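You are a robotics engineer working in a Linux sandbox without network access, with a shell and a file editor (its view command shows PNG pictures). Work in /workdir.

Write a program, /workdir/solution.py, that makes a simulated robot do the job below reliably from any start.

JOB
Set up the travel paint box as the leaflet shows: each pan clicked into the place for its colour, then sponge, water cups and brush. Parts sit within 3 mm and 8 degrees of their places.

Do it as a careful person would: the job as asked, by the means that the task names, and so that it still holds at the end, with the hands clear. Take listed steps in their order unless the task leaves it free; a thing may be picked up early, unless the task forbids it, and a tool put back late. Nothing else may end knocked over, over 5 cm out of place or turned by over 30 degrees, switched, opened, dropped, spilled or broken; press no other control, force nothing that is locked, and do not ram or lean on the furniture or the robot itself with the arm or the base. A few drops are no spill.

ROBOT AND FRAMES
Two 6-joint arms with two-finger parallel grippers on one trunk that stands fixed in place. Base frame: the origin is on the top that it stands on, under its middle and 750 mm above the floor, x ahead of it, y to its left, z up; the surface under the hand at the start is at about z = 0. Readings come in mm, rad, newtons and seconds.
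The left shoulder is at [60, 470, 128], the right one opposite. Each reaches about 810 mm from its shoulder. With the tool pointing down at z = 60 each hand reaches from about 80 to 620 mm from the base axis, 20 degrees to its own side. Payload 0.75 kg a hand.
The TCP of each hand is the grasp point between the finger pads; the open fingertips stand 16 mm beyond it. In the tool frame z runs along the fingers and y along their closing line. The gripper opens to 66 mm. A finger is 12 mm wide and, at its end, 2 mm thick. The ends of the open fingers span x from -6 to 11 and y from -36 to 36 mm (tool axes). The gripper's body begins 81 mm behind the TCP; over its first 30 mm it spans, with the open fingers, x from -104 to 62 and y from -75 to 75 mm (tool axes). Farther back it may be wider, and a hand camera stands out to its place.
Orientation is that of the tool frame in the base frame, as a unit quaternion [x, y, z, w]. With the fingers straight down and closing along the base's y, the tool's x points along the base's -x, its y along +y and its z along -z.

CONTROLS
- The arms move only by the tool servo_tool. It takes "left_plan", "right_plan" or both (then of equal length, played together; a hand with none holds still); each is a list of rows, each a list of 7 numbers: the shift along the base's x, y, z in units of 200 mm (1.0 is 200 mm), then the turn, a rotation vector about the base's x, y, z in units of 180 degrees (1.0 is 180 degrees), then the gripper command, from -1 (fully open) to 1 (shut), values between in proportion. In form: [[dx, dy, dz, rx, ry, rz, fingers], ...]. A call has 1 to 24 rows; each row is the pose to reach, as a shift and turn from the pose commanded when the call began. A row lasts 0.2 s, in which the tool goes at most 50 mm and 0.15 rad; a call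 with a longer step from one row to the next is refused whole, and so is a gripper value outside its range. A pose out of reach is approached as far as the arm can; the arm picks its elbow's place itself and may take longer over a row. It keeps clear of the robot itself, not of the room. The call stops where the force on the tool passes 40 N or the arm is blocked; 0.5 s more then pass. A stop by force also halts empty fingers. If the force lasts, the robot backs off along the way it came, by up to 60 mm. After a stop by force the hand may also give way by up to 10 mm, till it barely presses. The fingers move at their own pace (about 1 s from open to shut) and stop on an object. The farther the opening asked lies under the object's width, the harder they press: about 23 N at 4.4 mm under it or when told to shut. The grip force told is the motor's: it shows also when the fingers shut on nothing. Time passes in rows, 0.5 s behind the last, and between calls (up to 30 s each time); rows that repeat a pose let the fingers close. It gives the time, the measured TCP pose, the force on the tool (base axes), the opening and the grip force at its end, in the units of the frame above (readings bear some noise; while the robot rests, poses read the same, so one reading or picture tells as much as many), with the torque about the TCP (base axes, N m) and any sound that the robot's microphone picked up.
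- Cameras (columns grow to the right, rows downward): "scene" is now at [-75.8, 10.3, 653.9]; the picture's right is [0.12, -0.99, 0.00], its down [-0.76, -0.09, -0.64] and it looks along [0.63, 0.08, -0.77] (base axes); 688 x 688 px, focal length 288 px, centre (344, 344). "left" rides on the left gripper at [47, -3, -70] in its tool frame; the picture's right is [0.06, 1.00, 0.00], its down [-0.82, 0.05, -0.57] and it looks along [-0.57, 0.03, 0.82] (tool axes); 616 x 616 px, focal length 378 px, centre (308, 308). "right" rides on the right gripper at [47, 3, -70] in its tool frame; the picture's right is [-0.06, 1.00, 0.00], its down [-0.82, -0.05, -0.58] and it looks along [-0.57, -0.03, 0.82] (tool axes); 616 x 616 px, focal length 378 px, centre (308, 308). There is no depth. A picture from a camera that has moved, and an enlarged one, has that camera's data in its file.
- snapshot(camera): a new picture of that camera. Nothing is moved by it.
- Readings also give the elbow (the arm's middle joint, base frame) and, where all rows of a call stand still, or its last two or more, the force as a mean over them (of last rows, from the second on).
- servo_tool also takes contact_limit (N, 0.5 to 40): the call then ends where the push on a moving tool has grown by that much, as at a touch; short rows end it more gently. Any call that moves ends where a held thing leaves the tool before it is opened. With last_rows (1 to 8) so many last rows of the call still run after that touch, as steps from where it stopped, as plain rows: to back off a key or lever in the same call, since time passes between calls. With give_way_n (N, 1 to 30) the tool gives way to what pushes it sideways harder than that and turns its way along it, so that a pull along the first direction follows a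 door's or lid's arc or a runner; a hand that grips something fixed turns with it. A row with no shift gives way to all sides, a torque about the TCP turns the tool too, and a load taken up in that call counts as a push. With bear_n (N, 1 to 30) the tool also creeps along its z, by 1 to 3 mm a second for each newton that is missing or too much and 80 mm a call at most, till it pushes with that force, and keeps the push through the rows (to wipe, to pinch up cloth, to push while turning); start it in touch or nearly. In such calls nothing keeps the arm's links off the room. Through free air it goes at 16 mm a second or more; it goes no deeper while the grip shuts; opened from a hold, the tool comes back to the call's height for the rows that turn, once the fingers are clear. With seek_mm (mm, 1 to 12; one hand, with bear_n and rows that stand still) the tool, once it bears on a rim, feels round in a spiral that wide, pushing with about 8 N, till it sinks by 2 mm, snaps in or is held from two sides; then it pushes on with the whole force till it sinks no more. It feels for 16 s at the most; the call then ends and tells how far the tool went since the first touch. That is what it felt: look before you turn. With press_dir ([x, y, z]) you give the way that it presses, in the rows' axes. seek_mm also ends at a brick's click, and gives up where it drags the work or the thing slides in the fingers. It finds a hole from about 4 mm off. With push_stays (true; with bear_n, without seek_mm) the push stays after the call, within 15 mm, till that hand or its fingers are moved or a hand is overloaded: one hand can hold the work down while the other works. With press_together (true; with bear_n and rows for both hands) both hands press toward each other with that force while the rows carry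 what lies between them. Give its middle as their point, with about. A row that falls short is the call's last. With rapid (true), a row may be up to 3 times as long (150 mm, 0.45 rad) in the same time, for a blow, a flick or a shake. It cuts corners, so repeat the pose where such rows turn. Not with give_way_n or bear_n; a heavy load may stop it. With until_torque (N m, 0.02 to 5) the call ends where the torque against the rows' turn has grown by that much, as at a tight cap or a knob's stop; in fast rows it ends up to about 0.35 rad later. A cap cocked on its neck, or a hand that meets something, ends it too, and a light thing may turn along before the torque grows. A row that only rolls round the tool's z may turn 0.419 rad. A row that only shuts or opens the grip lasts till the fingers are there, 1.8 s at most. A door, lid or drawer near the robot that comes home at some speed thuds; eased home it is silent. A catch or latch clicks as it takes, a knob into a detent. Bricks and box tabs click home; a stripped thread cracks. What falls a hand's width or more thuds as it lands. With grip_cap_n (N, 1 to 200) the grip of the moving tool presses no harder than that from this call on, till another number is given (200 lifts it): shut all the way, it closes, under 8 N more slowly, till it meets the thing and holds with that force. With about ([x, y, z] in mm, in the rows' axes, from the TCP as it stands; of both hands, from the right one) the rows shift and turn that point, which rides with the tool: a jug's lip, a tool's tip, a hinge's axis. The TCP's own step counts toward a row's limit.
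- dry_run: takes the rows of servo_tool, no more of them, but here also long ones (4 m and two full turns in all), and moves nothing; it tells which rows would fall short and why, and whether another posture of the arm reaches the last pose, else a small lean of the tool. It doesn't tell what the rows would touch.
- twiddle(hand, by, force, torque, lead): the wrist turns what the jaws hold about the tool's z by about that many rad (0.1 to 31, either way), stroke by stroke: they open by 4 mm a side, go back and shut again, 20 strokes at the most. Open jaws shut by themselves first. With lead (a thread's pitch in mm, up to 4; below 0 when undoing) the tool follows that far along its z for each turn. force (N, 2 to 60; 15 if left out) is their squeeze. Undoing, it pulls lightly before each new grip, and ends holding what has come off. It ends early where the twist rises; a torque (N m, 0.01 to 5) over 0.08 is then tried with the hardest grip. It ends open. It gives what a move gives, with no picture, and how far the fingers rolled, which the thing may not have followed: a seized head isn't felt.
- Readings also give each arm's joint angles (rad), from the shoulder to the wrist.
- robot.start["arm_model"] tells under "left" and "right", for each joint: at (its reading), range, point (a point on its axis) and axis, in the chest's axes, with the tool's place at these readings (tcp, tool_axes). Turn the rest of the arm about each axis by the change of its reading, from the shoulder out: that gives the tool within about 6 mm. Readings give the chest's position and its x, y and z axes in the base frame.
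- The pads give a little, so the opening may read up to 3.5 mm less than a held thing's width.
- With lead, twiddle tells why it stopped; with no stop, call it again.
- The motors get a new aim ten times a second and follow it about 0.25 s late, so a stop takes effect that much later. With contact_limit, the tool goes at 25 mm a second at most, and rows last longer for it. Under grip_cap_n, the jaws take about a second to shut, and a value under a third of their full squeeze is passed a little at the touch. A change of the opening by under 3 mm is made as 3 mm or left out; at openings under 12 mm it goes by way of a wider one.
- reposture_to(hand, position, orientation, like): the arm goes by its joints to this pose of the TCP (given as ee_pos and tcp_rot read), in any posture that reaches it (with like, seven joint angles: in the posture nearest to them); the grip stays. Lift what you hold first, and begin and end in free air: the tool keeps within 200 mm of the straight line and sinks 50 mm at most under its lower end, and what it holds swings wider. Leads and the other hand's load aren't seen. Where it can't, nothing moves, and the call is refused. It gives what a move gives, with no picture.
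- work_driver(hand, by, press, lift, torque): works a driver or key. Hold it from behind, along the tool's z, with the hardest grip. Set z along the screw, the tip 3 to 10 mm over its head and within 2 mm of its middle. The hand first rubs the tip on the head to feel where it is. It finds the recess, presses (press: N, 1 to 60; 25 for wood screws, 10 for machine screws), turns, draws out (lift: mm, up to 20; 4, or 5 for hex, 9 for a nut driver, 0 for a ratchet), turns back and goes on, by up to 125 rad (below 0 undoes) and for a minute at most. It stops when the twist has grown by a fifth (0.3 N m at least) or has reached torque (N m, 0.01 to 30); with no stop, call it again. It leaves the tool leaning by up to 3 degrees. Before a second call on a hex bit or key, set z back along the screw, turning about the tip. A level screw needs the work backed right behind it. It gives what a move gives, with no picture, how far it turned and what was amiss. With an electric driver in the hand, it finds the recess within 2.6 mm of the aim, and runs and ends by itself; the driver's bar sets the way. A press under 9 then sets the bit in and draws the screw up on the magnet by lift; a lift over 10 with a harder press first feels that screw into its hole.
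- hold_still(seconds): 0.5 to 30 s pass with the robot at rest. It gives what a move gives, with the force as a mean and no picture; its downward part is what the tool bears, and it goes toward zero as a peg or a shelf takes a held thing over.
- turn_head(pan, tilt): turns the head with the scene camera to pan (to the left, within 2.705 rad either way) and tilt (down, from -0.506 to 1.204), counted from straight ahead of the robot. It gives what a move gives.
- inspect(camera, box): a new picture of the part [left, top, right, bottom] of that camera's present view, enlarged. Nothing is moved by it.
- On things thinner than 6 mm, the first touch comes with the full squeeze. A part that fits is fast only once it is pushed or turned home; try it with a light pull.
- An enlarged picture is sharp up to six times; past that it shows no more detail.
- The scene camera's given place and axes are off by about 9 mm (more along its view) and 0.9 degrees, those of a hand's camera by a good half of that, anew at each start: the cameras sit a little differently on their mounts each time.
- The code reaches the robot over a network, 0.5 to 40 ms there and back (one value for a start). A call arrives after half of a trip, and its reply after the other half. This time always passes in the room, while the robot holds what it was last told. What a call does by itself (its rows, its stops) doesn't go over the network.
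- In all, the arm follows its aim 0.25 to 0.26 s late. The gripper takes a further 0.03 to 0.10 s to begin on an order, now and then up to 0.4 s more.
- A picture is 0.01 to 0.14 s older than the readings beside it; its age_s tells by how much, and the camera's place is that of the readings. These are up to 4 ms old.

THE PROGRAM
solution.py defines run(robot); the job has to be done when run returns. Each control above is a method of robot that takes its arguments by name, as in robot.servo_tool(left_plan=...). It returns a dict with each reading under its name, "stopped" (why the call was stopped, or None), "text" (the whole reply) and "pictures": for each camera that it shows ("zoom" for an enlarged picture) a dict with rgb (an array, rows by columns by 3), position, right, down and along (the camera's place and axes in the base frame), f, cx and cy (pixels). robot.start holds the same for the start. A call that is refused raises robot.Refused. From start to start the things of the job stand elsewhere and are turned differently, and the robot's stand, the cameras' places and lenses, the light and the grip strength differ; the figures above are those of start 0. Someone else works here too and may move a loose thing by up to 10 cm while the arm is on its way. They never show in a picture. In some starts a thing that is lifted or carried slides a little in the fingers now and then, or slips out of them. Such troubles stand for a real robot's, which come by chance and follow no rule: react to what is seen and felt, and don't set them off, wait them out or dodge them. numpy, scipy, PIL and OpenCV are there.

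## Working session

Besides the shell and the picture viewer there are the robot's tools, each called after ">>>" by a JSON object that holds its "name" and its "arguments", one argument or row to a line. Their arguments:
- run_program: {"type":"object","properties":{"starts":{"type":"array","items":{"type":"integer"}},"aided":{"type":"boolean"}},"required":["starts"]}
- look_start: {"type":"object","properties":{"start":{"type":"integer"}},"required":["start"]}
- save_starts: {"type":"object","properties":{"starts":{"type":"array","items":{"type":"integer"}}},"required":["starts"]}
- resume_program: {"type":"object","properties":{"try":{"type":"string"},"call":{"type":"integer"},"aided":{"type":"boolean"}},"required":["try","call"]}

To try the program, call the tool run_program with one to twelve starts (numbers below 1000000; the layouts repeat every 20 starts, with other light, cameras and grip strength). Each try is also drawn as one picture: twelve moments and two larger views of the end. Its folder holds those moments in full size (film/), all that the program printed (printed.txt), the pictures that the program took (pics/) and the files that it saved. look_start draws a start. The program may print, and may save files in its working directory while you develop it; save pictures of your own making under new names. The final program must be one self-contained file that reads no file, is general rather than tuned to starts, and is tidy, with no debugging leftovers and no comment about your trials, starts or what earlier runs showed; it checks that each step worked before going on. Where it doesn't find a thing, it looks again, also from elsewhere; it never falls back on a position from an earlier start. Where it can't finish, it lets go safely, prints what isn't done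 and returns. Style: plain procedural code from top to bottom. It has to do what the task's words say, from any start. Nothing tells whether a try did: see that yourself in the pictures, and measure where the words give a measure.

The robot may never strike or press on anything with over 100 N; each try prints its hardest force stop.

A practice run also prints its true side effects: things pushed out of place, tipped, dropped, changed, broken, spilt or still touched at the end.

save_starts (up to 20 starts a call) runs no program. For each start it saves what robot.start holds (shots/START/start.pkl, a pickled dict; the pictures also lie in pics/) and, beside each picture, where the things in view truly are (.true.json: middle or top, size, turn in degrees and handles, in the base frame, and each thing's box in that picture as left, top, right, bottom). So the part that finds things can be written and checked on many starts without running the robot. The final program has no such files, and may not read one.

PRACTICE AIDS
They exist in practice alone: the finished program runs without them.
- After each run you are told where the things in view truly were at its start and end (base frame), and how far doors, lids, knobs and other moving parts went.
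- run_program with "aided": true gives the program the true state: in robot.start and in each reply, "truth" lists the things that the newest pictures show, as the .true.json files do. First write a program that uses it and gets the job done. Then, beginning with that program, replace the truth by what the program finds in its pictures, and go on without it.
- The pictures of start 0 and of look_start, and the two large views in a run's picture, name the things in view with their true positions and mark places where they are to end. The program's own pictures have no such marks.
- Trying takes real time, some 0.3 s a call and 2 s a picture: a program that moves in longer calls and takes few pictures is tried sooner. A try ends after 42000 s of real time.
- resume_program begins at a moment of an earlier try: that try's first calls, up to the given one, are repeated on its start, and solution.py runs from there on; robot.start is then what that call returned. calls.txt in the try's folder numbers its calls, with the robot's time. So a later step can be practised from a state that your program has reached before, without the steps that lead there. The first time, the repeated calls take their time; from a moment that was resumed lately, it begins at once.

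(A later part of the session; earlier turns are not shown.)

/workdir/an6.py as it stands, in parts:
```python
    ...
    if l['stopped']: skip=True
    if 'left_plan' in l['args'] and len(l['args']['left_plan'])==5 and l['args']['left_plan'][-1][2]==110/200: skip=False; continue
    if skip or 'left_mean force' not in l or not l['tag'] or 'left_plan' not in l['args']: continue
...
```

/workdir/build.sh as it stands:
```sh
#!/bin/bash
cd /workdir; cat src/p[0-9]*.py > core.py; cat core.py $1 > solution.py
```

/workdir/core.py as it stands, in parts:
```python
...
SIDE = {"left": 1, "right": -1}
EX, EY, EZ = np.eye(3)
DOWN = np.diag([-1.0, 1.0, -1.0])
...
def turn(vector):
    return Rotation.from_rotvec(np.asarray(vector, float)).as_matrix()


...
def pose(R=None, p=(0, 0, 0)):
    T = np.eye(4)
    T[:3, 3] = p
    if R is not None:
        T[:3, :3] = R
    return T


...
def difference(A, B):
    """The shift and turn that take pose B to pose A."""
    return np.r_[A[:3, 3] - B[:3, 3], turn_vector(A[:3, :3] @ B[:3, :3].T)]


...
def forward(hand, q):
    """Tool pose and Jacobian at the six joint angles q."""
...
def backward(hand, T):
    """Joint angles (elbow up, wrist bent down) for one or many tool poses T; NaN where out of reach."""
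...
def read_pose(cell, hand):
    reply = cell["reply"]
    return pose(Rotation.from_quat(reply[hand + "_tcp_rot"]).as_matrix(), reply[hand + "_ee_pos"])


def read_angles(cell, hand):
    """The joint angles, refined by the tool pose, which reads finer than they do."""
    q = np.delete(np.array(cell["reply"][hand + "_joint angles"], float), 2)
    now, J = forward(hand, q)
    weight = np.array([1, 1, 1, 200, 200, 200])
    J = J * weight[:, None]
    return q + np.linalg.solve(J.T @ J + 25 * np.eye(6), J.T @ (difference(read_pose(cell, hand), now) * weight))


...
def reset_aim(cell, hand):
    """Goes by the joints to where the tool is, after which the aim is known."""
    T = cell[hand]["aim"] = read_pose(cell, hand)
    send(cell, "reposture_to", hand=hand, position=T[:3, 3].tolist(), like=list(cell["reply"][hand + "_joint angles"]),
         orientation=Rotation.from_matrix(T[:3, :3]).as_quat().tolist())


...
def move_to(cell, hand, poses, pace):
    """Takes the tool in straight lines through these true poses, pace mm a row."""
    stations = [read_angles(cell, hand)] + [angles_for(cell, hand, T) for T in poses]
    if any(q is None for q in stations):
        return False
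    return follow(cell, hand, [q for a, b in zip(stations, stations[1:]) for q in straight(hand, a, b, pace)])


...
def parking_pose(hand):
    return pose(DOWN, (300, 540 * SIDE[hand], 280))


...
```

```bash
cd /workdir && ./build.sh devhook.py && python -c "import solution" && rm -f trace.txt && wc -l solution.py
```

```text
1583 solution.py
```

>>> {"name": "run_program", "arguments": {
  "starts": [25]
}}

```text
start 25: the program ran to its end; ended at 3357 s after 1568 calls; force stops 0; side effects: none; picture: runs/015_start25/film.png
truly, at the start (base frame, mm): firm sponge block middle [452.0, 314.0, 23.0], turned -150.0 degrees; small water cup middle [404.0, -52.0, 27.0], turned -92.0 degrees; small water cup middle [353.0, -189.0, 27.0], turned 68.0 degrees; short travel brush middle [466.0, -122.0, 28.0], turned -90.0 degrees; white full pan middle [237.0, -88.0, 19.0], turned -44.0 degrees; yellow full pan middle [211.0, 289.0, 19.0], turned 79.0 degrees; orange full pan middle [420.0, -233.0, 6.0], turned -101.0 degrees; red full pan middle [341.0, 287.0, 19.0], turned 86.0 degrees; pink full pan middle [178.0, 105.0, 12.0], turned -90.0 degrees; purple full pan middle [383.0, -118.0, 19.0], turned -38.0 degrees; blue full pan middle [199.0, 159.0, 19.0], turned -112.0 degrees; teal full pan middle [521.0, -160.0, 19.0], turned 74.0 degrees; green full pan middle [285.0, -95.0, 19.0], turned -55.0 degrees; brown full pan middle [181.0, 385.0, 6.0], turned -179.0 degrees; grey full pan middle [177.0, 208.0, 12.0], turned 124.0 degrees; black full pan middle [292.0, -227.0, 15.0], turned -26.0 degrees
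truly, at the end (base frame, mm): firm sponge block middle [452.0, 314.0, 23.0], turned -150.0 degrees; small water cup middle [319.0, -2.0, 30.0], turned -63.0 degrees; small water cup middle [265.0, -1.0, 30.0], turned 94.0 degrees; short travel brush middle [292.0, 95.0, 30.0], turned -91.0 degrees; white full pan middle [321.0, 151.0, 21.0], turned 89.0 degrees; yellow full pan middle [320.0, 129.0, 21.0], turned 89.0 degrees; orange full pan middle [320.0, 106.0, 21.0], turned -90.0 degrees; red full pan middle [320.0, 83.0, 21.0], turned 89.0 degrees; pink full pan middle [312.0, 61.0, 30.0], turned -95.0 degrees; purple full pan middle [319.0, 37.0, 21.0], turned -91.0 degrees; blue full pan middle [199.0, 159.0, 19.0], turned -112.0 degrees; teal full pan middle [267.0, 129.0, 22.0], turned 89.0 degrees; green full pan middle [126.0, -27.0, 6.0], turned -90.0 degrees; brown full pan middle [181.0, 385.0, 6.0], turned -179.0 degrees; grey full pan middle [177.0, 208.0, 12.0], turned 124.0 degrees; black full pan middle [265.0, 38.0, 21.0], turned 89.0 degrees
Not done: red, pink, brown, teal, grey, green, blue, sponge, back cup, brush
calls 1568 real 2763 cpu 674
```

```bash
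cd /workdir && wc -l runs/015_start25/trace.txt && head -150 runs/015_start25/trace.txt | cut -c1-230
```

```text
2120 runs/015_start25/trace.txt
        move True [-0.8  0.3 10.6 -0.9 -1.  -0.2] F [-2.7 -1.3 -2. ] z 280
        move True [-0.4 -1.9  8.5  0.5 -0.6  0. ] F [-2.6  0.1 -3.1] z 280
        travel left True [-1.  -1.  -0.4 -0.1  0.1  0.2]
        travel left True [ 1.  -1.1 -0.4  0.  -0.  -0.1]
        travel left True [ 1.1  0.5  0.   0.3 -0.2  0.1]
        travel left True [-1.  -0.1 -1.3 -0.3 -0.1  0.3]
        travel left True [-0.6 -0.1  0.5  0.  -0.1  0.2]
        travel left True [ 0.8  0.8 -0.3  0.3 -0.3  0.2]
        travel left True [-0.6 -1.2  0.7 -0.2 -0.3  0.2]
        travel left True [ 0.8  0.  -0.8 -0.  -0.3  0. ]
        travel left True [-1.6 -0.6 -0.6  0.   0.2  0.2]
calibrate left True 9 [ 1.   0.4 -0.4 -3.2 -0.1 -2.3  0.  -0.7 -0.2  6.1  1.4 -0.  -2.  -3.5  5.1 -0.2  0.3 -0.5] box [293.6  93.7  18.    0.    0.    0.1] white [185.  194.4 205.8] cpu 6
        travel left True [-0.2  1.7  0.6  0.   0.  -0. ]
        travel right True [-0.8  2.5  0.3  0.2  0.   0.4]
        travel right True [ 0.4  0.5 -0.6  0.1  0.2  0. ]
        travel right True [ 0.7  0.4 -0.3 -0.3  0.  -0.1]
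        travel right True [-0.5  0.1 -1.6 -0.1 -0.1  0.1]
        travel right True [-0.3  0.4 -0.8  0.2  0.   0.1]
        travel right True [ 1.6  0.5 -2.1 -0.4  0.  -0.1]
        travel right True [-1.4 -0.6 -3.5 -0.3  0.1  0.1]
        travel right True [ 1.9 -1.5 -2.6 -0.2 -0.3 -0.1]
        travel right True [-0.1  2.   0.7  0.3  0.2 -0.3]
calibrate right True 18 [-0.4  0.2  0.3 -0.5  2.6 -0.3 -0.  -0.3  0.2  5.8  1.6 -0.  -0.9  1.6 -4.6 -0.6  0.6  0.2] box [289.1  90.4  18.    0.    0.   -0.5] white [160.5 169.5 181.3] cpu 7
identify pic 31 missing [] cpu 20
  clutter 10 [('purple', [378.0, -120.0, 19.0], 1), ('red', [340.0, 288.0, 19.0], 0), ('yellow', [209.0, 291.0, 19.0], 0), ('pink', [174.0, 105.0, 13.0], 23), ('orange', [414.0, -236.0, 6.0], 1), ('white', [232.0, -89.0, 20.0], 1)
ready True cpu 34 real 109
 plan purple  cpu 0 call 59 t=118
        travel right True [ 0.2 -1.4 -0.8  0.2 -0.1 -0.2]
    look pic 32 purple moved [-0.6 -0.2 -1.5 -0.5 -1.   0.2] at [ 377.4 -120.6   17.8] tilt 0 share 0.87 len 216 col 0.11
        gap 32 -> 32.0 0.0
        move True [-0.9  0.6 -1.1 -0.2  0.3  0.1] F [ 0.8 -0.2  1.9] z 37
        gap 0 -> 18.0 16.0
        move True [ 1.4  0.4 -1.  -0.1  0.1 -0.1] F [ 0.1  0.  -2.7] z 62
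  PICK purple right w19 o32 tilt 10>10 final cost 2.7 gap 18.0
        travel right True [-2.1  0.3 -0.5  0.  -0.  -0. ]
    held pic 33 [-1.3 -0.1 -2.1 -0.1  0.3  0.3] share 0.88 len 161 gap 18.0
      box [-0.9 -0.5  1.2  0.4  0.2  0. ] share 0.80 len 748
        move True [-1.8 -0.1 -3.3 -0.4  0.2 -0. ] F [0.3 1.3 1.3] z 49
    held pic 34 [-1.2 -0.1 -1.9 -0.   0.8  0.5] share 0.80 len 748 gap 18.0
      box [-0.2  0.1  1.7  0.   0.3 -0.1] share 0.65 len 525
        move True [ 0.2  0.8  0.4  0.1 -0.4  0. ] F [-0.2  1.6  6.9] z 38
        gap 32 -> 32.0 0.1
        move True [-2.7  1.9 -0.8  0.1  0.2  0.4] F [-0.4 -0.4 -1.8] z 70
      box [-0.3 -1.   1.   0.4  0.1  0.1] share 0.71 len 782
      seated? purple [ True] [-0.7  0.7  0.5  1.8  4.4 -0.5] share 0.78 len 212 col 0.22
    look pic 35 purple SEATED
        travel right True [ 1.9  0.2 -1.2  0.   0.1  0.1]
        travel left True [-0.6 -0.8 -0.5  0.1  0.  -0.2]
      box [-0.1  1.4  0.7 -0.7 -0.3  0.3] share 0.76 len 575
      seated? purple [ True] [ 0.1 -0.6 -0.3  0.3 -0.4 -0.5] share 0.80 len 210 col 0.31
    look pic 36 purple SEATED
        move True [ 0.5 -0.6  1.1 -0.2 -0.  -0.2] F [ 0.3 -2.2  9. ] z 45
      !! call 80 t=185 stopped None heard snap
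        push 14 True F [-0.4 -1.9 20.7] [-0.2  0.4 -1.2 -0.2  0.1  0. ]
        move True [ 1.5  0.8 -0.4  0.3 -0.   0.3] F [-0.5  0.1 -2.3] z 70
  CLICK purple True
== INSTALL purple True cpu 1 real 160
 plan red  cpu 0 call 81 t=187
        travel left True [ 2.   1.6  0.1 -0.2 -0.1  0.6]
    look pic 37 red moved [ 1.2 -1.5 -0.1  0.4  0.1 -0.2] at [340.8 286.   18.7] tilt 0 share 0.86 len 184 col 0.26
        gap 32 -> 32.2 0.0
        move True [ 0.4  0.4 -1.  -0.1  0.1  0.1] F [0.2 1.1 0.7] z 35
        gap 0 -> 18.0 15.5
        move True [ 1.1 -1.6 -0.2  0.2 -0.2 -0. ] F [ 1.2  0.  -2.7] z 60
  PICK red left w19 o32 tilt 0>0 final cost 0.1 gap 18.0
        travel left True [ 0.1 -2.  -0.6 -0.1 -0.   0.1]
    held pic 38 [ 0.7  0.1  1.5 -0.2 -1.3 -0.2] share 0.82 len 155 gap 18.0
      box [ 0.3 -0.4  0.7 -0.2 -0.7 -0.4] share 0.76 len 682
        move True [ 0.5 -0.4 -1.1  0.2 -0.  -0.2] F [ 0.8 -1.9  1.6] z 50
    held pic 39 [ 0.9 -0.   0.7  0.4 -1.7 -0. ] share 0.92 len 155 gap 18.0
      box [ 0.   0.2  0.4 -0.1 -1.3 -0. ] share 0.75 len 486
        move True [ 0.4 -0.9  2.4 -0.1 -0.3  0.2] F [-0.6  1.9 13.1] z 38
        gap 32 -> 32.0 0.1
        move True [-0.4 -0.8 -0.6  0.2 -0.1  0.3] F [ 0.   0.8 -3.1] z 70
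      box [-0.2 -0.6  0.7 -0.  -0.6  0. ] share 0.76 len 699
      seated? red [ True] [ 0.8 -0.  -0.5  1.5 -1.8 -0.1] share 0.88 len 184 col 0.27
    look pic 40 red SEATED
        travel left True [-0.3 -0.4 -1.9  0.1 -0.2 -0.5]
      box [ 0.6  0.6  0.9 -0.6 -0.2  0.1] share 0.79 len 622
      seated? red [ True] [ 0.  -0.5  0.7  2.3 -0.7 -0.3] share 0.82 len 204 col 0.17
    look pic 41 red SEATED
        move True [ 0.6 -0.1  1.4 -0.1 -0.2 -0. ] F [-0.9  1.1 11.9] z 44
      !! call 99 t=218 stopped None heard snap
        push 14 True F [ 0.8 -1.5 23.9] [ 0.1  0.3 -1.4 -0.3 -0.   0.3]
        move True [-0.4 -0.5 -0.3  0.1  0.2  0. ] F [ 0.1 -0.1 -2.5] z 69
  CLICK red True
== INSTALL red True cpu 1 real 194
 plan yellow  cpu 0 call 100 t=220
        travel left True [ 0.1  0.8  0.4 -0.1  0.   0.1]
    look pic 42 yellow moved [ 2.  -0.  -0.4  0.7 -0.3 -0.1] at [210.7 290.6  18.5] tilt 1 share 0.92 len 240 col 0.36
        gap 43 -> 43.0 0.0
        move True [ 0.3  0.2 -0.5  0.1  0.   0.1] F [-0.4  0.9  2.2] z 35
        gap 0 -> 29.0 15.9
        move True [-0.3 -1.2  1.2 -0.3 -0.  -0.1] F [ 0.2 -0.3 -3. ] z 60
  PICK yellow left w30 o43 tilt 1>0 final cost 0.1 gap 29.0
        travel left True [-1.4 -0.6 -2.2 -0.2  0.1 -0.1]
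    held pic 43 [-0.5 -0.   0.4  0.2 -0.9  0.1] share 0.90 len 190 gap 29.0
      box [ 0.1 -0.1  0.9 -0.3 -0.1 -0.1] share 0.72 len 822
        move True [-0.3 -0.2 -2.6 -0.   0.2 -0. ] F [-0.5  0.2  2.1] z 49
    held pic 44 [-0.4 -0.   0.2  0.2 -0.3  0.1] share 0.72 len 822 gap 29.0
      box [-0.3 -0.3  1.1 -0.3 -0.2  0. ] share 0.69 len 754
        move True [ 1.  -1.4  5.  -0.2 -0.6 -0. ] F [-0.1  1.9 12. ] z 37
        move True [ 0.7 -1.7  1.1 -0.3 -0.2 -0.1] F [ 0.5 -0.8 -1.6] z 49
    held pic 45 [-0.4 -0.   0.1  0.5 -1.4  0.1] share 0.69 len 754 gap 29.2
      box [-0.  -0.3  1.1 -0.3 -0.2 -0.1] share 0.72 len 737
        move True [ 0.6 -0.4  2.1  0.  -0.4  0.1] F [ 0.2  1.  12. ] z 37
        gap 43 -> 43.2 0.2
        move True [ 0.4 -0.8  0.1 -0.1 -0.3 -0.3] F [ 0.7  1.1 -2.7] z 71
      box [ 0.3 -0.3  0.9 -0.3 -0.   0.1] share 0.74 len 1010
      seated? yellow [ True] [-0.  -1.2 -1.3 -3.   1.5 -0.8] share 0.79 len 185 col 0.34
    look pic 46 yellow SEATED
        travel left True [ 1.4 -1.4 -2.5 -0.2 -0.1  0.1]
      box [ 0.2  0.3  0.9 -0.4 -0.1  0. ] share 0.76 len 655
      seated? yellow [False] [ 0.3 -0.9 -0.5 -2.8 -0.1 -0.3] share 0.68 len 210 col 0.55
    look pic 47 yellow NOT THERE share 0.82 len 210 col 0.55
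  CLICK yellow False
        travel left True [ 0.4 -1.1  1.3 -0.2 -0.1  0.2]
identify pic 55 missing [] cpu 37
  clutter 10 [('yellow', [315.0, 128.0, 24.0], 1), ('pink', [173.0, 106.0, 15.0], 22), ('orange', [414.0, -236.0, 6.0], 1), ('white', [232.0, -89.0, 19.0], 1), ('black', [286.0, -230.0, 15.0], 37), ('brown', [179.0, 388.0, 6.0], 1
 plan yellow  cpu 0 call 129 t=255
        travel left True [ 2.3 -1.3 -1.7 -0.5 -0.2 -0.2]
      box [-0.3  0.1  1.  -0.4 -0.1 -0.1] share 0.75 len 988
      seated? yellow [ True] [ 0.5 -0.6  0.2 -3.4 -1.3 -0.1] share 0.83 len 186 col 0.36
    look pic 56 yellow SEATED
        gap 43 -> 43.2 0.0
        move True [ 1.   0.3 -1.2  0.1  0.1 -0.1] F [0.5 0.  2.2] z 38
        gap 0 -> 34.5 15.9
        gap 43 -> 43.5 0.1
        move True [ 0.4  0.1  0.1 -0.2  0.2  0. ] F [ 0.   0.4 -2.6] z 70
  PICK yellow FAILED
        travel left True [-1.5 -0.6 -2.9  0.1 -0.3  0.1]
      box [ 0.1 -0.4  1.  -0.3 -0.1  0.1] share 0.79 len 634
      seated? yellow [ True] [ 0.2 -0.9 -0.7 -3.  -0.3 -0.4] share 0.67 len 204 col 0.46
    look pic 57 yellow SEATED
        move True [ 0.5 -0.7  1.4 -0.2 -0.1 -0.1] F [-0.5  0.7 10.9] z 44
      !! call 141 t=304 stopped None heard snap
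        push 14 True F [-1.4 -1.  21.2] [-0.4  0.3 -1.1 -0.1  0.1 -0.1]
        move True [ 2.3  0.4 -0.1  0.1  0.   0.3] F [-0.3  0.2 -2.6] z 69
  CLICK yellow True
== INSTALL yellow True cpu 40 real 300
 plan pink  cpu 0 call 142 t=306
        travel left True [-1.4  0.3 -0.5 -0.1 -0.   0.1]
    look pic 58 pink moved [ 2.8  1.2 -2.7 -6.7 -8.6 -4. ] at [175.4 107.1  11.9] tilt 29 share 0.93 len 156 col 0.18
        gap 43 -> 43.5 0.1
        move True [-0.3 -0.7 -0.1  0.1  0.1  0.1] F [-0.7 -0.5  1.9] z 28
        gap 0 -> 29.2 15.2
        move True [-1.5 -1.6  0.2 -0.1  0.3 -0. ] F [ 1.2  0.4 -3. ] z 50
  PICK pink left w30 o43 tilt 29>0 final cost 4.3 gap 29.2
        travel left True [ 1.9  0.2 -2.1  0.1  0.2  0.1]
    held pic 59 [ 0.2 -0.1 -1.1  1.  -1.2 -0.1] share 0.86 len 209 gap 29.2
```

```bash
cd /workdir && grep -v "^        " runs/015_start25/trace.txt | grep -v "      box \[" | sed -n '55,230p' | cut -c1-170
```

```text
    held pic 59 [ 0.2 -0.1 -1.1  1.  -1.2 -0.1] share 0.86 len 209 gap 29.2
    held pic 60 [ 0.4 -0.2 -1.5  0.8 -0.8 -0.1] share 0.72 len 676 gap 29.2
      seated? pink [ True] [ 0.5 -0.3  0.5  1.6 -0.3 -0.3] share 0.91 len 240 col 0.05
    look pic 61 pink SEATED
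      seated? pink [ True] [ 0.3 -0.4  0.3  1.1  0.3 -0.6] share 0.89 len 204 col 0.10
    look pic 62 pink SEATED
      !! call 160 t=336 stopped None heard snap
  CLICK pink True
== INSTALL pink True cpu 1 real 331
 plan orange  cpu 0 call 161 t=338
    look pic 63 orange moved [-1.6  0.7 -1.6 -0.  -0.9  0.1] at [ 412.8 -235.6    4.7] tilt 1 share 0.95 len 183 col 0.14
  PICK orange right w30 o43 tilt 21>20 final cost 5.4 gap 29.0
    held pic 64 [ 0.4 -0.  -0.7 -0.3  0.7  0.2] share 0.93 len 137 gap 29.0
    held pic 65 [ 0.3 -0.1 -0.6  0.2  0.9  0.2] share 0.60 len 950 gap 29.0
      seated? orange [ True] [ 0.2  0.1  1.2 -0.3 -1.1  0.6] share 0.95 len 183 col 0.31
    look pic 66 orange SEATED
      seated? orange [ True] [ 0.1 -0.4  0.4  1.5  0.4  0.3] share 0.92 len 205 col 0.49
    look pic 67 orange SEATED
      !! call 185 t=386 stopped None heard snap
  CLICK orange True
== INSTALL orange True cpu 2 real 375
 plan white  cpu 0 call 186 t=388
    look pic 68 white moved [ 0.1  1.6  0.2 -1.7 -2.   0.3] at [231.9 -87.8  19.2] tilt 1 share 0.88 len 184 col 0.27
  PICK white left w30 o43 tilt 11>10 final cost 2.0 gap 29.2
    held pic 69 [ 1.1 -0.  -2.2  0.1  0.7  0.3] share 0.87 len 157 gap 29.2
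    held pic 70 [ 1.1 -0.  -2.3  0.1  0.7  0.3] share 0.70 len 825 gap 29.2
    held pic 71 [ 1.3 -0.  -2.6  0.4 -0.   0.4] share 0.66 len 666 gap 29.2
    held pic 72 [ 1.3 -0.  -2.8  0.5 -0.1  0.3] share 0.64 len 678 gap 29.2
      seated? white False [ 0.6 -0.9  0.3 -7.5 -0.6 -0.2] share 0.89 len 185 col 0.15
    look pic 73 white moved [  -0.7    0.1   -1.1    1.5    0.3 -179.4] at [316.4 150.9  23. ] tilt 1 share 0.91 len 185 col 0.16
 plan white  cpu 0 call 208 t=428
      seated? white [ True] [ 0.6 -0.6  0.2 -1.8 -1.3  0.2] share 0.89 len 213 col 0.07
    look pic 74 white SEATED
  PICK white left w30 o43 tilt 0>0 final cost 0.1 gap 29.0
    held pic 75 [-0.2 -0.  -2.9  0.   0.8 -0.2] share 0.89 len 213 gap 29.0
    held pic 76 [-0.1  0.  -2.9 -0.1  1.5 -0.1] share 0.91 len 154 gap 29.0
      seated? white [ True] [0.2 0.3 1.4 1.6 0.  0.1] share 0.87 len 212 col 0.07
    look pic 77 white SEATED
      seated? white [ True] [ 0.4 -0.6  0.1 -2.1 -2.2  0.9] share 0.84 len 183 col 0.05
    look pic 78 white SEATED
      !! call 226 t=453 stopped None heard snap
  CLICK white True
== INSTALL white True cpu 3 real 449
 plan black  cpu 0 call 227 t=455
    look pic 79 black moved [-1.1  0.6 -2.  -7.6 -4.4 -1.4] at [ 284.9 -229.    12.7] tilt 29 share 0.90 len 161 col 0.16
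  PICK black right w19 o32 tilt 21>10 final cost 3.2 gap 18.2
    held pic 80 [-0.2 -0.2 -0.4 -0.5 -5.7  0.4] share 0.88 len 130 gap 18.2
    held pic 81 [-0.2 -0.2 -0.5 -0.8 -5.6  0.4] share 0.93 len 130 gap 18.2
      seated? black [ True] [ 0.3  0.2  0.4 -2.3  0.5  0.3] share 0.91 len 184 col 0.28
    look pic 82 black SEATED
      seated? black [ True] [ 0.1 -0.5  0.2  0.9  0.1  0.2] share 0.81 len 198 col 0.08
    look pic 83 black SEATED
      !! call 250 t=508 stopped None heard snap
  CLICK black True
== INSTALL black True cpu 2 real 496
 plan brown  cpu 6 call 251 t=510
    look pic 84 brown moved [ 3.2 -1.2 -0.2  0.  -3.  -0.1] at [182.2 386.4   5.9] tilt 2 share 0.88 len 182 col 0.12
  PICK brown FAILED
 plan brown  cpu 6 call 258 t=530
    look pic 85 brown moved [-0.2  0.1  0.3 -0.1  0.  -0.1] at [182.  386.5   6.2] tilt 2 share 0.84 len 182 col 0.08
  PICK brown FAILED
 plan brown  cpu 6 call 264 t=546
    look pic 86 brown moved [-0.1 -0.1 -0.3 -0.   0.1  0.1] at [181.9 386.4   5.9] tilt 2 share 0.85 len 182 col 0.10
  PICK brown FAILED
 plan brown  cpu 6 call 270 t=563
    look pic 87 brown moved [ 0.1 -0.1  0.1  0.  -0.1  0. ] at [182.  386.3   6. ] tilt 2 share 0.83 len 182 col 0.05
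  PICK brown FAILED
 plan brown  cpu 6 call 276 t=581
    look pic 88 brown moved [ 0.1  0.1 -0.  -0.   0.2  0.1] at [182.1 386.4   6. ] tilt 2 share 0.81 len 182 col 0.09
  PICK brown FAILED
 plan brown  cpu 6 call 282 t=598
    look pic 89 brown moved [-0.3  0.1 -0.   0.  -0.3 -0.1] at [181.8 386.5   5.9] tilt 2 share 0.86 len 182 col 0.09
  PICK brown FAILED
 plan brown  cpu 6 call 288 t=615
    look pic 90 brown moved [ 0.2  0.1 -0.   0.  -0.   0. ] at [182.  386.6   5.9] tilt 2 share 0.84 len 182 col 0.08
  PICK brown FAILED
 plan brown  cpu 5 call 294 t=632
    look pic 91 brown moved [-0.2 -0.1  0.   0.   0.  -0. ] at [181.9 386.5   5.9] tilt 2 share 0.86 len 182 col 0.05
  PICK brown FAILED
== INSTALL brown False cpu 53 real 621
 plan teal  cpu 0 call 300 t=648
    look pic 92 teal moved [-1.6 -0.5 -1.6 -0.1 -0.5  0. ] at [ 514.8 -164.2   17.5] tilt 0 share 0.93 len 183 col 0.18
  PICK teal right w30 o43 tilt 20>20 final cost 5.2 gap 29.0
    held pic 93 [ 0.3 -0.1 -1.4 -0.   0.2  0.2] share 0.90 len 140 gap 29.0
    held pic 94 [ 0.4 -0.1 -1.6 -0.3  0.8  0.1] share 0.64 len 977 gap 29.0
      seated? teal [ True] [ 0.5  0.3  0.7  0.1  0.1 -0.1] share 0.95 len 183 col 0.22
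    look pic 95 teal SEATED
      seated? teal [ True] [ 0.4 -1.  -1.3 -3.  -0.5  0.2] share 0.79 len 186 col 0.36
    look pic 96 teal SEATED
  CLICK teal False
 plan teal  cpu 0 call 327 t=702
      seated? teal [ True] [ 0.5 -0.5 -0.4 -3.3 -0.8  0.2] share 0.82 len 186 col 0.35
    look pic 97 teal SEATED
  PICK teal FAILED
      seated? teal [ True] [ 0.5 -0.7 -0.4 -3.4 -0.7  0.3] share 0.84 len 186 col 0.39
    look pic 98 teal SEATED
  CLICK teal False
 plan teal  cpu 0 call 341 t=724
      seated? teal [ True] [ 0.5 -0.4  0.4 -0.  -0.5  0.4] share 0.82 len 241 col 0.18
    look pic 99 teal SEATED
  PICK teal FAILED
      seated? teal [ True] [ 0.5 -0.3  0.9  0.8 -0.1  0.3] share 0.85 len 241 col 0.22
    look pic 100 teal SEATED
  CLICK teal False
 plan teal  cpu 0 call 355 t=746
      seated? teal [ True] [ 0.5 -0.8 -0.3 -3.1 -1.7  0.4] share 0.86 len 186 col 0.35
    look pic 101 teal SEATED
  PICK teal FAILED
      seated? teal [ True] [ 0.4 -1.2 -1.3 -2.7 -0.3  0.1] share 0.81 len 213 col 0.36
    look pic 102 teal SEATED
  CLICK teal False
 plan teal  cpu 0 call 369 t=768
      seated? teal [ True] [ 0.3 -0.8 -0.2 -3.  -1.5  1. ] share 0.86 len 186 col 0.36
    look pic 103 teal SEATED
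  PICK teal FAILED
      seated? teal [ True] [ 0.2 -0.4  0.5  0.   0.2  0.7] share 0.81 len 241 col 0.19
    look pic 104 teal SEATED
  CLICK teal False
 plan teal  cpu 0 call 383 t=790
      seated? teal [ True] [ 0.3 -0.8 -0.2 -3.  -1.5  0.9] share 0.86 len 186 col 0.33
    look pic 105 teal SEATED
  PICK teal FAILED
      seated? teal [ True] [ 0.2 -0.3  0.5  0.3 -0.2  0.7] share 0.83 len 241 col 0.15
    look pic 106 teal SEATED
  CLICK teal False
 plan teal  cpu 0 call 397 t=812
      seated? teal [ True] [ 0.2 -0.8 -0.2 -3.  -1.1  0.9] share 0.86 len 186 col 0.35
    look pic 107 teal SEATED
  PICK teal FAILED
      seated? teal [ True] [ 0.3 -0.9 -0.1 -3.  -0.4  0.8] share 0.85 len 186 col 0.38
    look pic 108 teal SEATED
  CLICK teal False
 plan teal  cpu 0 call 411 t=835
      seated? teal [ True] [ 0.3 -0.7 -0.1 -3.3 -1.2  1.4] share 0.84 len 186 col 0.36
    look pic 109 teal SEATED
  PICK teal FAILED
      seated? teal [ True] [ 0.4 -0.9 -0.2 -3.  -1.3  1.4] share 0.86 len 186 col 0.37
    look pic 110 teal SEATED
  CLICK teal False
== INSTALL teal False cpu 5 real 752
 plan grey  cpu 0 call 425 t=857
    look pic 111 grey moved [   0.6    0.8   -1.6   77.6    3.6 -161.4] at [174.7 210.2  12. ] tilt 22 share 0.94 len 162 col 0.01
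  PICK grey FAILED
 plan grey  cpu 0 call 432 t=871
    look pic 112 grey moved [ 0.3 -0.2  0.   0.7 -1.1  0.7] at [175.  210.1  12. ] tilt 23 share 0.94 len 160 col 0.02
  PICK grey FAILED
 plan grey  cpu 0 call 438 t=881
    look pic 113 grey moved [-0.   0.1 -0.   0.  -0.   0.1] at [175.  210.2  12. ] tilt 23 share 0.94 len 160 col 0.04
  PICK grey FAILED
 plan grey  cpu 0 call 444 t=890
    look pic 114 grey moved [ 0.2  0.2 -0.1  0.   0.2 -0.1] at [175.1 210.4  11.9] tilt 23 share 0.94 len 161 col 0.07
  PICK grey FAILED
 plan grey  cpu 0 call 450 t=900
    look pic 115 grey moved [-0.1 -0.2  0.2 -0.  -0.2  0. ] at [175.  210.1  12.1] tilt 23 share 0.94 len 160 col 0.06
  PICK grey FAILED
 plan grey  cpu 0 call 456 t=910
    look pic 116 grey moved [-0.1  0.2 -0.2 -0.1  0.4 -0.1] at [174.9 210.3  11.9] tilt 23 share 0.94 len 161 col 0.06
  PICK grey FAILED
 plan grey  cpu 0 call 462 t=920
    look pic 117 grey moved [ 0.1 -0.3  0.   0.2 -0.7  0.2] at [175.  210.   11.9] tilt 23 share 0.94 len 160 col 0.09
  PICK grey FAILED
 plan grey  cpu 0 call 468 t=929
    look pic 118 grey moved [-0.1  0.2  0.3 -0.2  0.6 -0.1] at [175.  210.3  12.2] tilt 23 share 0.94 len 160 col 0.06
  PICK grey FAILED
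== INSTALL grey False cpu 6 real 806
 plan green  cpu 0 call 474 t=939
    look pic 119 green moved [-0.4  1.5 -0.4  0.2 -0.1  0.1] at [279.2 -95.1  19. ] tilt 1 share 0.90 len 183 col 0.13
  PICK green FAILED
 plan green  cpu 0 call 481 t=955
    look pic 120 green moved [ 0.2 -0.2  0.1 -0.4 -0.5 -0. ] at [279.4 -95.4  19.1] tilt 1 share 0.90 len 183 col 0.14
  PICK green FAILED
 plan green  cpu 0 call 487 t=964
    look pic 121 green moved [-0.  -0.1 -0.2  0.4  0.3 -0. ] at [279.4 -95.4  18.9] tilt 1 share 0.91 len 183 col 0.15
  PICK green FAILED
 plan green  cpu 0 call 493 t=974
    look pic 122 green moved [ 0.   0.1  0.1 -0.3 -0.2  0.1] at [279.4 -95.3  19. ] tilt 1 share 0.90 len 183 col 0.12
```

```bash
cd /workdir && T=runs/015_start25/trace.txt; grep -n "look pic 84 \|look pic 96 \|look pic 111 \|look pic 119 " $T | cut -d: -f1 | while read n; do sed -n "$((n-1)),$((n+12))p" $T | cut -c1-150; echo ------; done
```

```text
        travel left True [ 0.9 -1.5 -0.2 -0.2 -0.3 -0.1]
    look pic 84 brown moved [ 3.2 -1.2 -0.2  0.  -3.  -0.1] at [182.2 386.4   5.9] tilt 2 share 0.88 len 182 col 0.12
        gap 43 -> 43.0 0.1
        move True [ 1.4 -1.1 14.9 -0.1 -0.4 -0.2] F [1.9 0.4 2.4] z 23
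        gap 43 -> 43.0 0.1
        move True [ 1.6  1.1 16.3  0.2 -0.4 -0.3] F [ 1.  -0.1 -3.6] z 72
  PICK brown FAILED
 plan brown  cpu 6 call 258 t=530
        travel left True [ 0.   1.6 15.9  0.  -0.1 -0.3]
    look pic 85 brown moved [-0.2  0.1  0.3 -0.1  0.  -0.1] at [182.  386.5   6.2] tilt 2 share 0.84 len 182 col 0.08
        gap 43 -> 43.0 0.1
        move True [ 0.9 -0.3 16.1 -0.1 -0.3 -0.7] F [0.3 0.7 2.2] z 23
        gap 43 -> 43.0 0.0
        move True [ 1.1  0.2 16.9  0.3 -0.7 -0.3] F [ 0.6 -0.1 -2.8] z 74
------
      seated? teal [ True] [ 0.4 -1.  -1.3 -3.  -0.5  0.2] share 0.79 len 186 col 0.36
    look pic 96 teal SEATED
        move True [ 0.4  0.6 16.1 -0.  -0.  -0. ] F [ 0.  -0.8  2.4] z 43
        push 14 True F [-0.9  0.6  0.9] [-4.1  7.5 -0.5  2.   1.3 -0.1]
        push 22 True F [ 0.7 -0.4  2.1] [-4.5  9.3 -2.6  2.5  1.4  0. ]
        push 29 True F [-0.8  0.1  1. ] [-6.4 11.9 -9.2  3.5  2.1 -0.2]
        push 35 True F [-0.6  0.2  0.7] [ -8.2  15.8 -14.6   4.3   2.4  -0.1]
        move True [ 1.  -2.6 18.2 -0.4 -0.4 -0. ] F [-0.1  0.1 -3. ] z 68
  CLICK teal False
 plan teal  cpu 0 call 327 t=702
        travel left True [ 1.5 -0.9 16.   0.1 -0.2 -0.2]
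      box [ 0.1 -0.2  0.8 -0.2 -0.3  0.1] share 0.75 len 1130
      seated? teal [ True] [ 0.5 -0.5 -0.4 -3.3 -0.8  0.2] share 0.82 len 186 col 0.35
    look pic 97 teal SEATED
------
        travel left True [-1.   1.6 17.4  0.5 -0.3 -0.3]
    look pic 111 grey moved [   0.6    0.8   -1.6   77.6    3.6 -161.4] at [174.7 210.2  12. ] tilt 22 share 0.94 len 162 col 0.01
        gap 43 -> 43.0 0.0
        move True [-0.2 -0.6 17.   0.1 -0.1 -0.1] F [ 0.  -1.6  1.3] z 28
        gap 43 -> 43.0 0.1
        move True [-0.8 -1.3 18.7  0.  -0.2 -0.1] F [ 0.9  0.5 -3.4] z 78
  PICK grey FAILED
 plan grey  cpu 0 call 432 t=871
        travel left True [-0.6  1.5 16.6  0.3 -0.1 -0.1]
    look pic 112 grey moved [ 0.3 -0.2  0.   0.7 -1.1  0.7] at [175.  210.1  12. ] tilt 23 share 0.94 len 160 col 0.02
        gap 43 -> 43.0 0.1
        move True [ 0.1 -0.3 16.8  0.1 -0.1  0. ] F [-0.1 -0.1  2.1] z 28
        gap 43 -> 43.0 0.1
        move True [-0.  -1.7 18.4 -0.1 -0.2 -0.1] F [ 1.6 -0.6 -4.1] z 78
------
        travel left True [ 1.2  0.9 16.4  0.2  0.1 -0.5]
    look pic 119 green moved [-0.4  1.5 -0.4  0.2 -0.1  0.1] at [279.2 -95.1  19. ] tilt 1 share 0.90 len 183 col 0.13
        gap 43 -> 43.0 0.0
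        move True [-0.5  0.2 16.4 -0.  -0.2 -0.3] F [ 0.2 -0.9  2. ] z 36
        gap 43 -> 43.0 0.1
        move True [-0.4 -1.1 15.7  0.3 -0.2 -0.5] F [ 0.5  0.4 -2. ] z 87
  PICK green FAILED
 plan green  cpu 0 call 481 t=955
        travel left True [-0.1  0.4 16.2  0.   0.4 -0.3]
    look pic 120 green moved [ 0.2 -0.2  0.1 -0.4 -0.5 -0. ] at [279.4 -95.4  19.1] tilt 1 share 0.90 len 183 col 0.14
        gap 43 -> 43.0 0.1
        move True [-1.1  0.3 15.5 -0.   0.1 -0.5] F [ 1.7 -0.5  1.2] z 36
        gap 43 -> 43.0 0.1
        move True [-0.6 -2.1 16.6  0.2 -0.  -0.5] F [-0.3  0.3 -3. ] z 86
------
```

```bash
cd /workdir && export OMP_NUM_THREADS=1 && python - <<'E'
import pickle,numpy as np
from core import *
np.set_printoptions(linewidth=200,suppress=True,precision=2)
L=pickle.load(open('runs/015_start25/log.pkl','rb'))
for i in range(250,259):
    l=L[i]
    if l['control']=='picture': print(i,'pic'); continue
    a=l['args']; h='left' if 'left_plan' in a else 'right'
    print(i,h,len(a[h+'_plan']),'aim',l['aim'][h][:3,3],'pos',l[h+'_ee_pos'],'q',l[h+'_joint angles'],backward(h,l['aim'][h]))
    print('   ',[x for x in l['text'].split('\n') if not x.startswith(('left_','right_','chest','head','time'))])
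import collections
c=collections.Counter()
import re
for l in L:
    if 'text' in l:
        for x in l['text'].split('\n'):
            if not x.startswith(('left_','right_','chest','head','time')): c[re.sub(r'[-\d.]+','#',x)]+=1
for k,v in c.items(): print(v,k[:300])
print([k for k in L[252].keys()])
E
```

```text
250 left 8 aim [266.58  32.85  93.76] pos [263.3, 36.9, 67.9] q [1.112, 0.506, 0.0, 1.384, 0.051, 1.272, -0.4] [ 1.11  0.46  1.38  0.05  1.27 -0.4 ]
    ["left joints allow a turn about the tool's z of: [2.618, -3.316]"]
251 left 24 aim [179.48 383.03 103.34] pos [178.1, 381.4, 105.8] q [0.377, -0.4, 0.0, 2.442, 0.197, 1.429, 0.407] [ 0.37 -0.39  2.44  0.19  1.43  0.4 ]
    ["left joints allow a turn about the tool's z of: [3.316, -2.618]"]
252 left 6 aim [179.19 382.1   55.19] pos [179.9, 380.8, 56.3] q [0.375, -0.274, 0.0, 2.536, 0.209, 1.215, 0.374] [ 0.37 -0.27  2.54  0.21  1.21  0.37]
    ["left joints allow a turn about the tool's z of: [1.571, 0.0]"]
253 pic
254 left 1 aim [179.19 382.1   55.19] pos [179.6, 380.9, 56.0] q [0.375, -0.274, 0.0, 2.538, 0.209, 1.215, 0.374] [ 0.37 -0.27  2.54  0.21  1.21  0.37]
    ["left joints allow a turn about the tool's z of: [1.571, 0.0]"]
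255 left 12 aim [180.93 381.17  22.55] pos [182.8, 380.8, 38.6] q [0.396, -0.255, 0.0, 2.58, 0.197, 1.1, 0.387] [ 0.4  -0.2   2.6   0.21  1.03  0.37]
    ["left hand out of reach, approached as far as the arm can: row 6 (row 6: the arm would meet the robot's body; short by 3.0 mm and 0.0 rad)", "left joints allow a turn about the tool's z of: [1.396, 0.0]"]
256 left 1 aim [180.93 381.17  22.55] pos [182.6, 380.9, 38.4] q [0.396, -0.253, 0.0, 2.58, 0.197, 1.1, 0.387] [ 0.4  -0.2   2.6   0.21  1.03  0.37]
    ["left joints allow a turn about the tool's z of: [1.396, 0.0]"]
257 left 10 aim [187.93 377.98  80.45] pos [183.6, 381.2, 89.5] q [0.394, -0.389, 0.0, 2.48, 0.178, 1.328, 0.419] [ 0.4  -0.37  2.5   0.18  1.27  0.42]
    ["left joints allow a turn about the tool's z of: [3.491, -2.618]"]
258 left 12 aim [181.36 381.22  57.39] pos [181.0, 382.7, 74.5] q [0.386, -0.36, 0.0, 2.519, 0.187, 1.271, 0.401] [ 0.39 -0.31  2.55  0.2   1.19  0.4 ]
    ["left joints allow a turn about the tool's z of: [1.745, -0.175]"]
1089 left joints allow a turn about the tool's z of: [#, #]
131 right joints allow a turn about the tool's z of: [#, #]
7 heard: snap
3 left hand out of reach, approached as far as the arm can: row # (row #: the arm would meet the robot's body; short by # mm and # rad)
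1 heard: pop
['stopped', 'text', 'time', 'left_ee_pos', 'left_tcp_rot', 'left_wrist_force', 'left_mean force', 'left_torque', 'left_finger_gap', 'left_finger_force', 'left_joint angles', 'left_elbow', 'right_ee_pos', 'right_tcp_rot', 'right_wrist_force', 'right_mean force', 'right_torque', 'right_finger_gap', 'right_finger_force', 'right_joint angles', 'right_elbow', "left joints allow a turn about the tool's z of", 'chest position', 'chest axes', 'head pan, tilt', 'control', 'args', 'aim']
```

```bash
cd /workdir && cat > exp.py <<'E'

import pickle,re
def run(robot):
    cell = {"robot": robot, "reply": robot.start, "snaps": 0}
    for hand in SIDE:
        tool = read_pose(cell, hand)
        cell[hand] = {"aim": tool, "grip": -1.0, "ways": np.zeros(6), "errors": np.zeros(18)}
    move_to(cell,'right',[parking_pose('right')],40)
    move_to(cell,'left',[pose(DOWN,(270,300,100))],40); reset_aim(cell,'left')
    aim=cell['left']['aim']; out=[]; rng=np.random.default_rng(1)
    for n in range(420):
        if n<300: C=np.array([60,470,0.]); az=rng.uniform(-1.5,0.1)
        else: C=np.zeros(3); az=rng.uniform(-.3,1.3)
        way=np.array([np.cos(az),np.sin(az),0]); z=rng.choice([20,35,60])
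        R=turn(rng.uniform(-np.pi,np.pi)*EZ)@DOWN@turn(rng.choice([0,0,0,.35,-.35,.7,-.7])*EY)
        Ts=[pose(R,C+r*way+z*EZ) for r in np.arange(270,79,-10)]
        q=backward('left',np.array(Ts))
        if np.isnan(q[0]).any() or abs(q[0,5])>2.7 or q[0,4]<.3: continue
        pre=[forward('left',q[0]*t+(1-t)*backward('left',aim))[0] for t in (.33,.66)]
        rows=[(difference(T,aim)/(200,200,200,np.pi,np.pi,np.pi)).tolist()+[-1] for T in pre+Ts]
        try: r=robot.dry_run(left_plan=rows)
        except robot.Refused as e: r={'text':'REFUSED '+str(e)}
        out.append((n<300,np.array(Ts),r['text']))
    for o in out[:3]: print(o[2][:700])
    pickle.dump(out,open('dry.pkl','wb'))
E
./build.sh exp.py
```

```text
(no output)
```

>>> {"name": "run_program", "arguments": {
  "starts": [25]
}}

```text
start 25: the program ran to its end; ended at 13 s after 342 calls; force stops 0; side effects: none; picture: runs/016_start25/film.png
truly, at the start (base frame, mm): firm sponge block middle [452.0, 314.0, 23.0], turned -150.0 degrees; small water cup middle [404.0, -52.0, 27.0], turned -92.0 degrees; small water cup middle [353.0, -189.0, 27.0], turned 68.0 degrees; short travel brush middle [466.0, -122.0, 28.0], turned -90.0 degrees; white full pan middle [237.0, -88.0, 19.0], turned -44.0 degrees; yellow full pan middle [211.0, 289.0, 19.0], turned 79.0 degrees; orange full pan middle [420.0, -233.0, 6.0], turned -101.0 degrees; red full pan middle [341.0, 287.0, 19.0], turned 86.0 degrees; pink full pan middle [178.0, 105.0, 12.0], turned -90.0 degrees; purple full pan middle [383.0, -118.0, 19.0], turned -38.0 degrees; blue full pan middle [199.0, 159.0, 19.0], turned -112.0 degrees; teal full pan middle [521.0, -160.0, 19.0], turned 74.0 degrees; green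 full pan middle [285.0, -95.0, 19.0], turned -55.0 degrees; brown full pan middle [181.0, 385.0, 6.0], turned -179.0 degrees; grey full pan middle [177.0, 208.0, 12.0], turned 124.0 degrees; black full pan middle [292.0, -227.0, 15.0], turned -26.0 degrees
truly, at the end (base frame, mm): firm sponge block middle [452.0, 314.0, 23.0], turned -150.0 degrees; small water cup middle [404.0, -52.0, 27.0], turned -92.0 degrees; small water cup middle [353.0, -189.0, 27.0], turned 68.0 degrees; short travel brush middle [466.0, -122.0, 28.0], turned -90.0 degrees; white full pan middle [237.0, -88.0, 19.0], turned -44.0 degrees; yellow full pan middle [211.0, 289.0, 19.0], turned 79.0 degrees; orange full pan middle [420.0, -233.0, 6.0], turned -101.0 degrees; red full pan middle [341.0, 287.0, 19.0], turned 86.0 degrees; pink full pan middle [178.0, 105.0, 12.0], turned -90.0 degrees; purple full pan middle [383.0, -118.0, 19.0], turned -38.0 degrees; blue full pan middle [199.0, 159.0, 19.0], turned -112.0 degrees; teal full pan middle [521.0, -160.0, 19.0], turned 74.0 degrees; green full pan middle [285.0, -95.0, 19.0], turned -55.0 degrees; brown full pan middle [181.0, 385.0, 6.0], turned -179.0 degrees; grey full pan middle [177.0, 208.0, 12.0], turned 124.0 degrees; black full pan middle [292.0, -227.0, 15.0], turned -26.0 degrees
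left hand would fall short: row 14, 15, 16, 17, 18, 19, 20, 21, 22 (row 14: the arm would meet the robot's body; short by 10.0 mm and 0.0 rad; no clear posture reaches the last pose from here)
left hand would fall short: row 15, 16, 17, 18, 19, 20, 21, 22 (row 15: the arm would meet the robot's body; short by 12.0 mm and 0.0 rad; no clear posture reaches the last pose from here)
left hand would fall short: row 15, 16, 17, 18, 19, 20, 21, 22 (row 15: the arm would meet the robot's body; short by 10.0 mm and 0.0 rad; no clear posture reaches the last pose from here)
```

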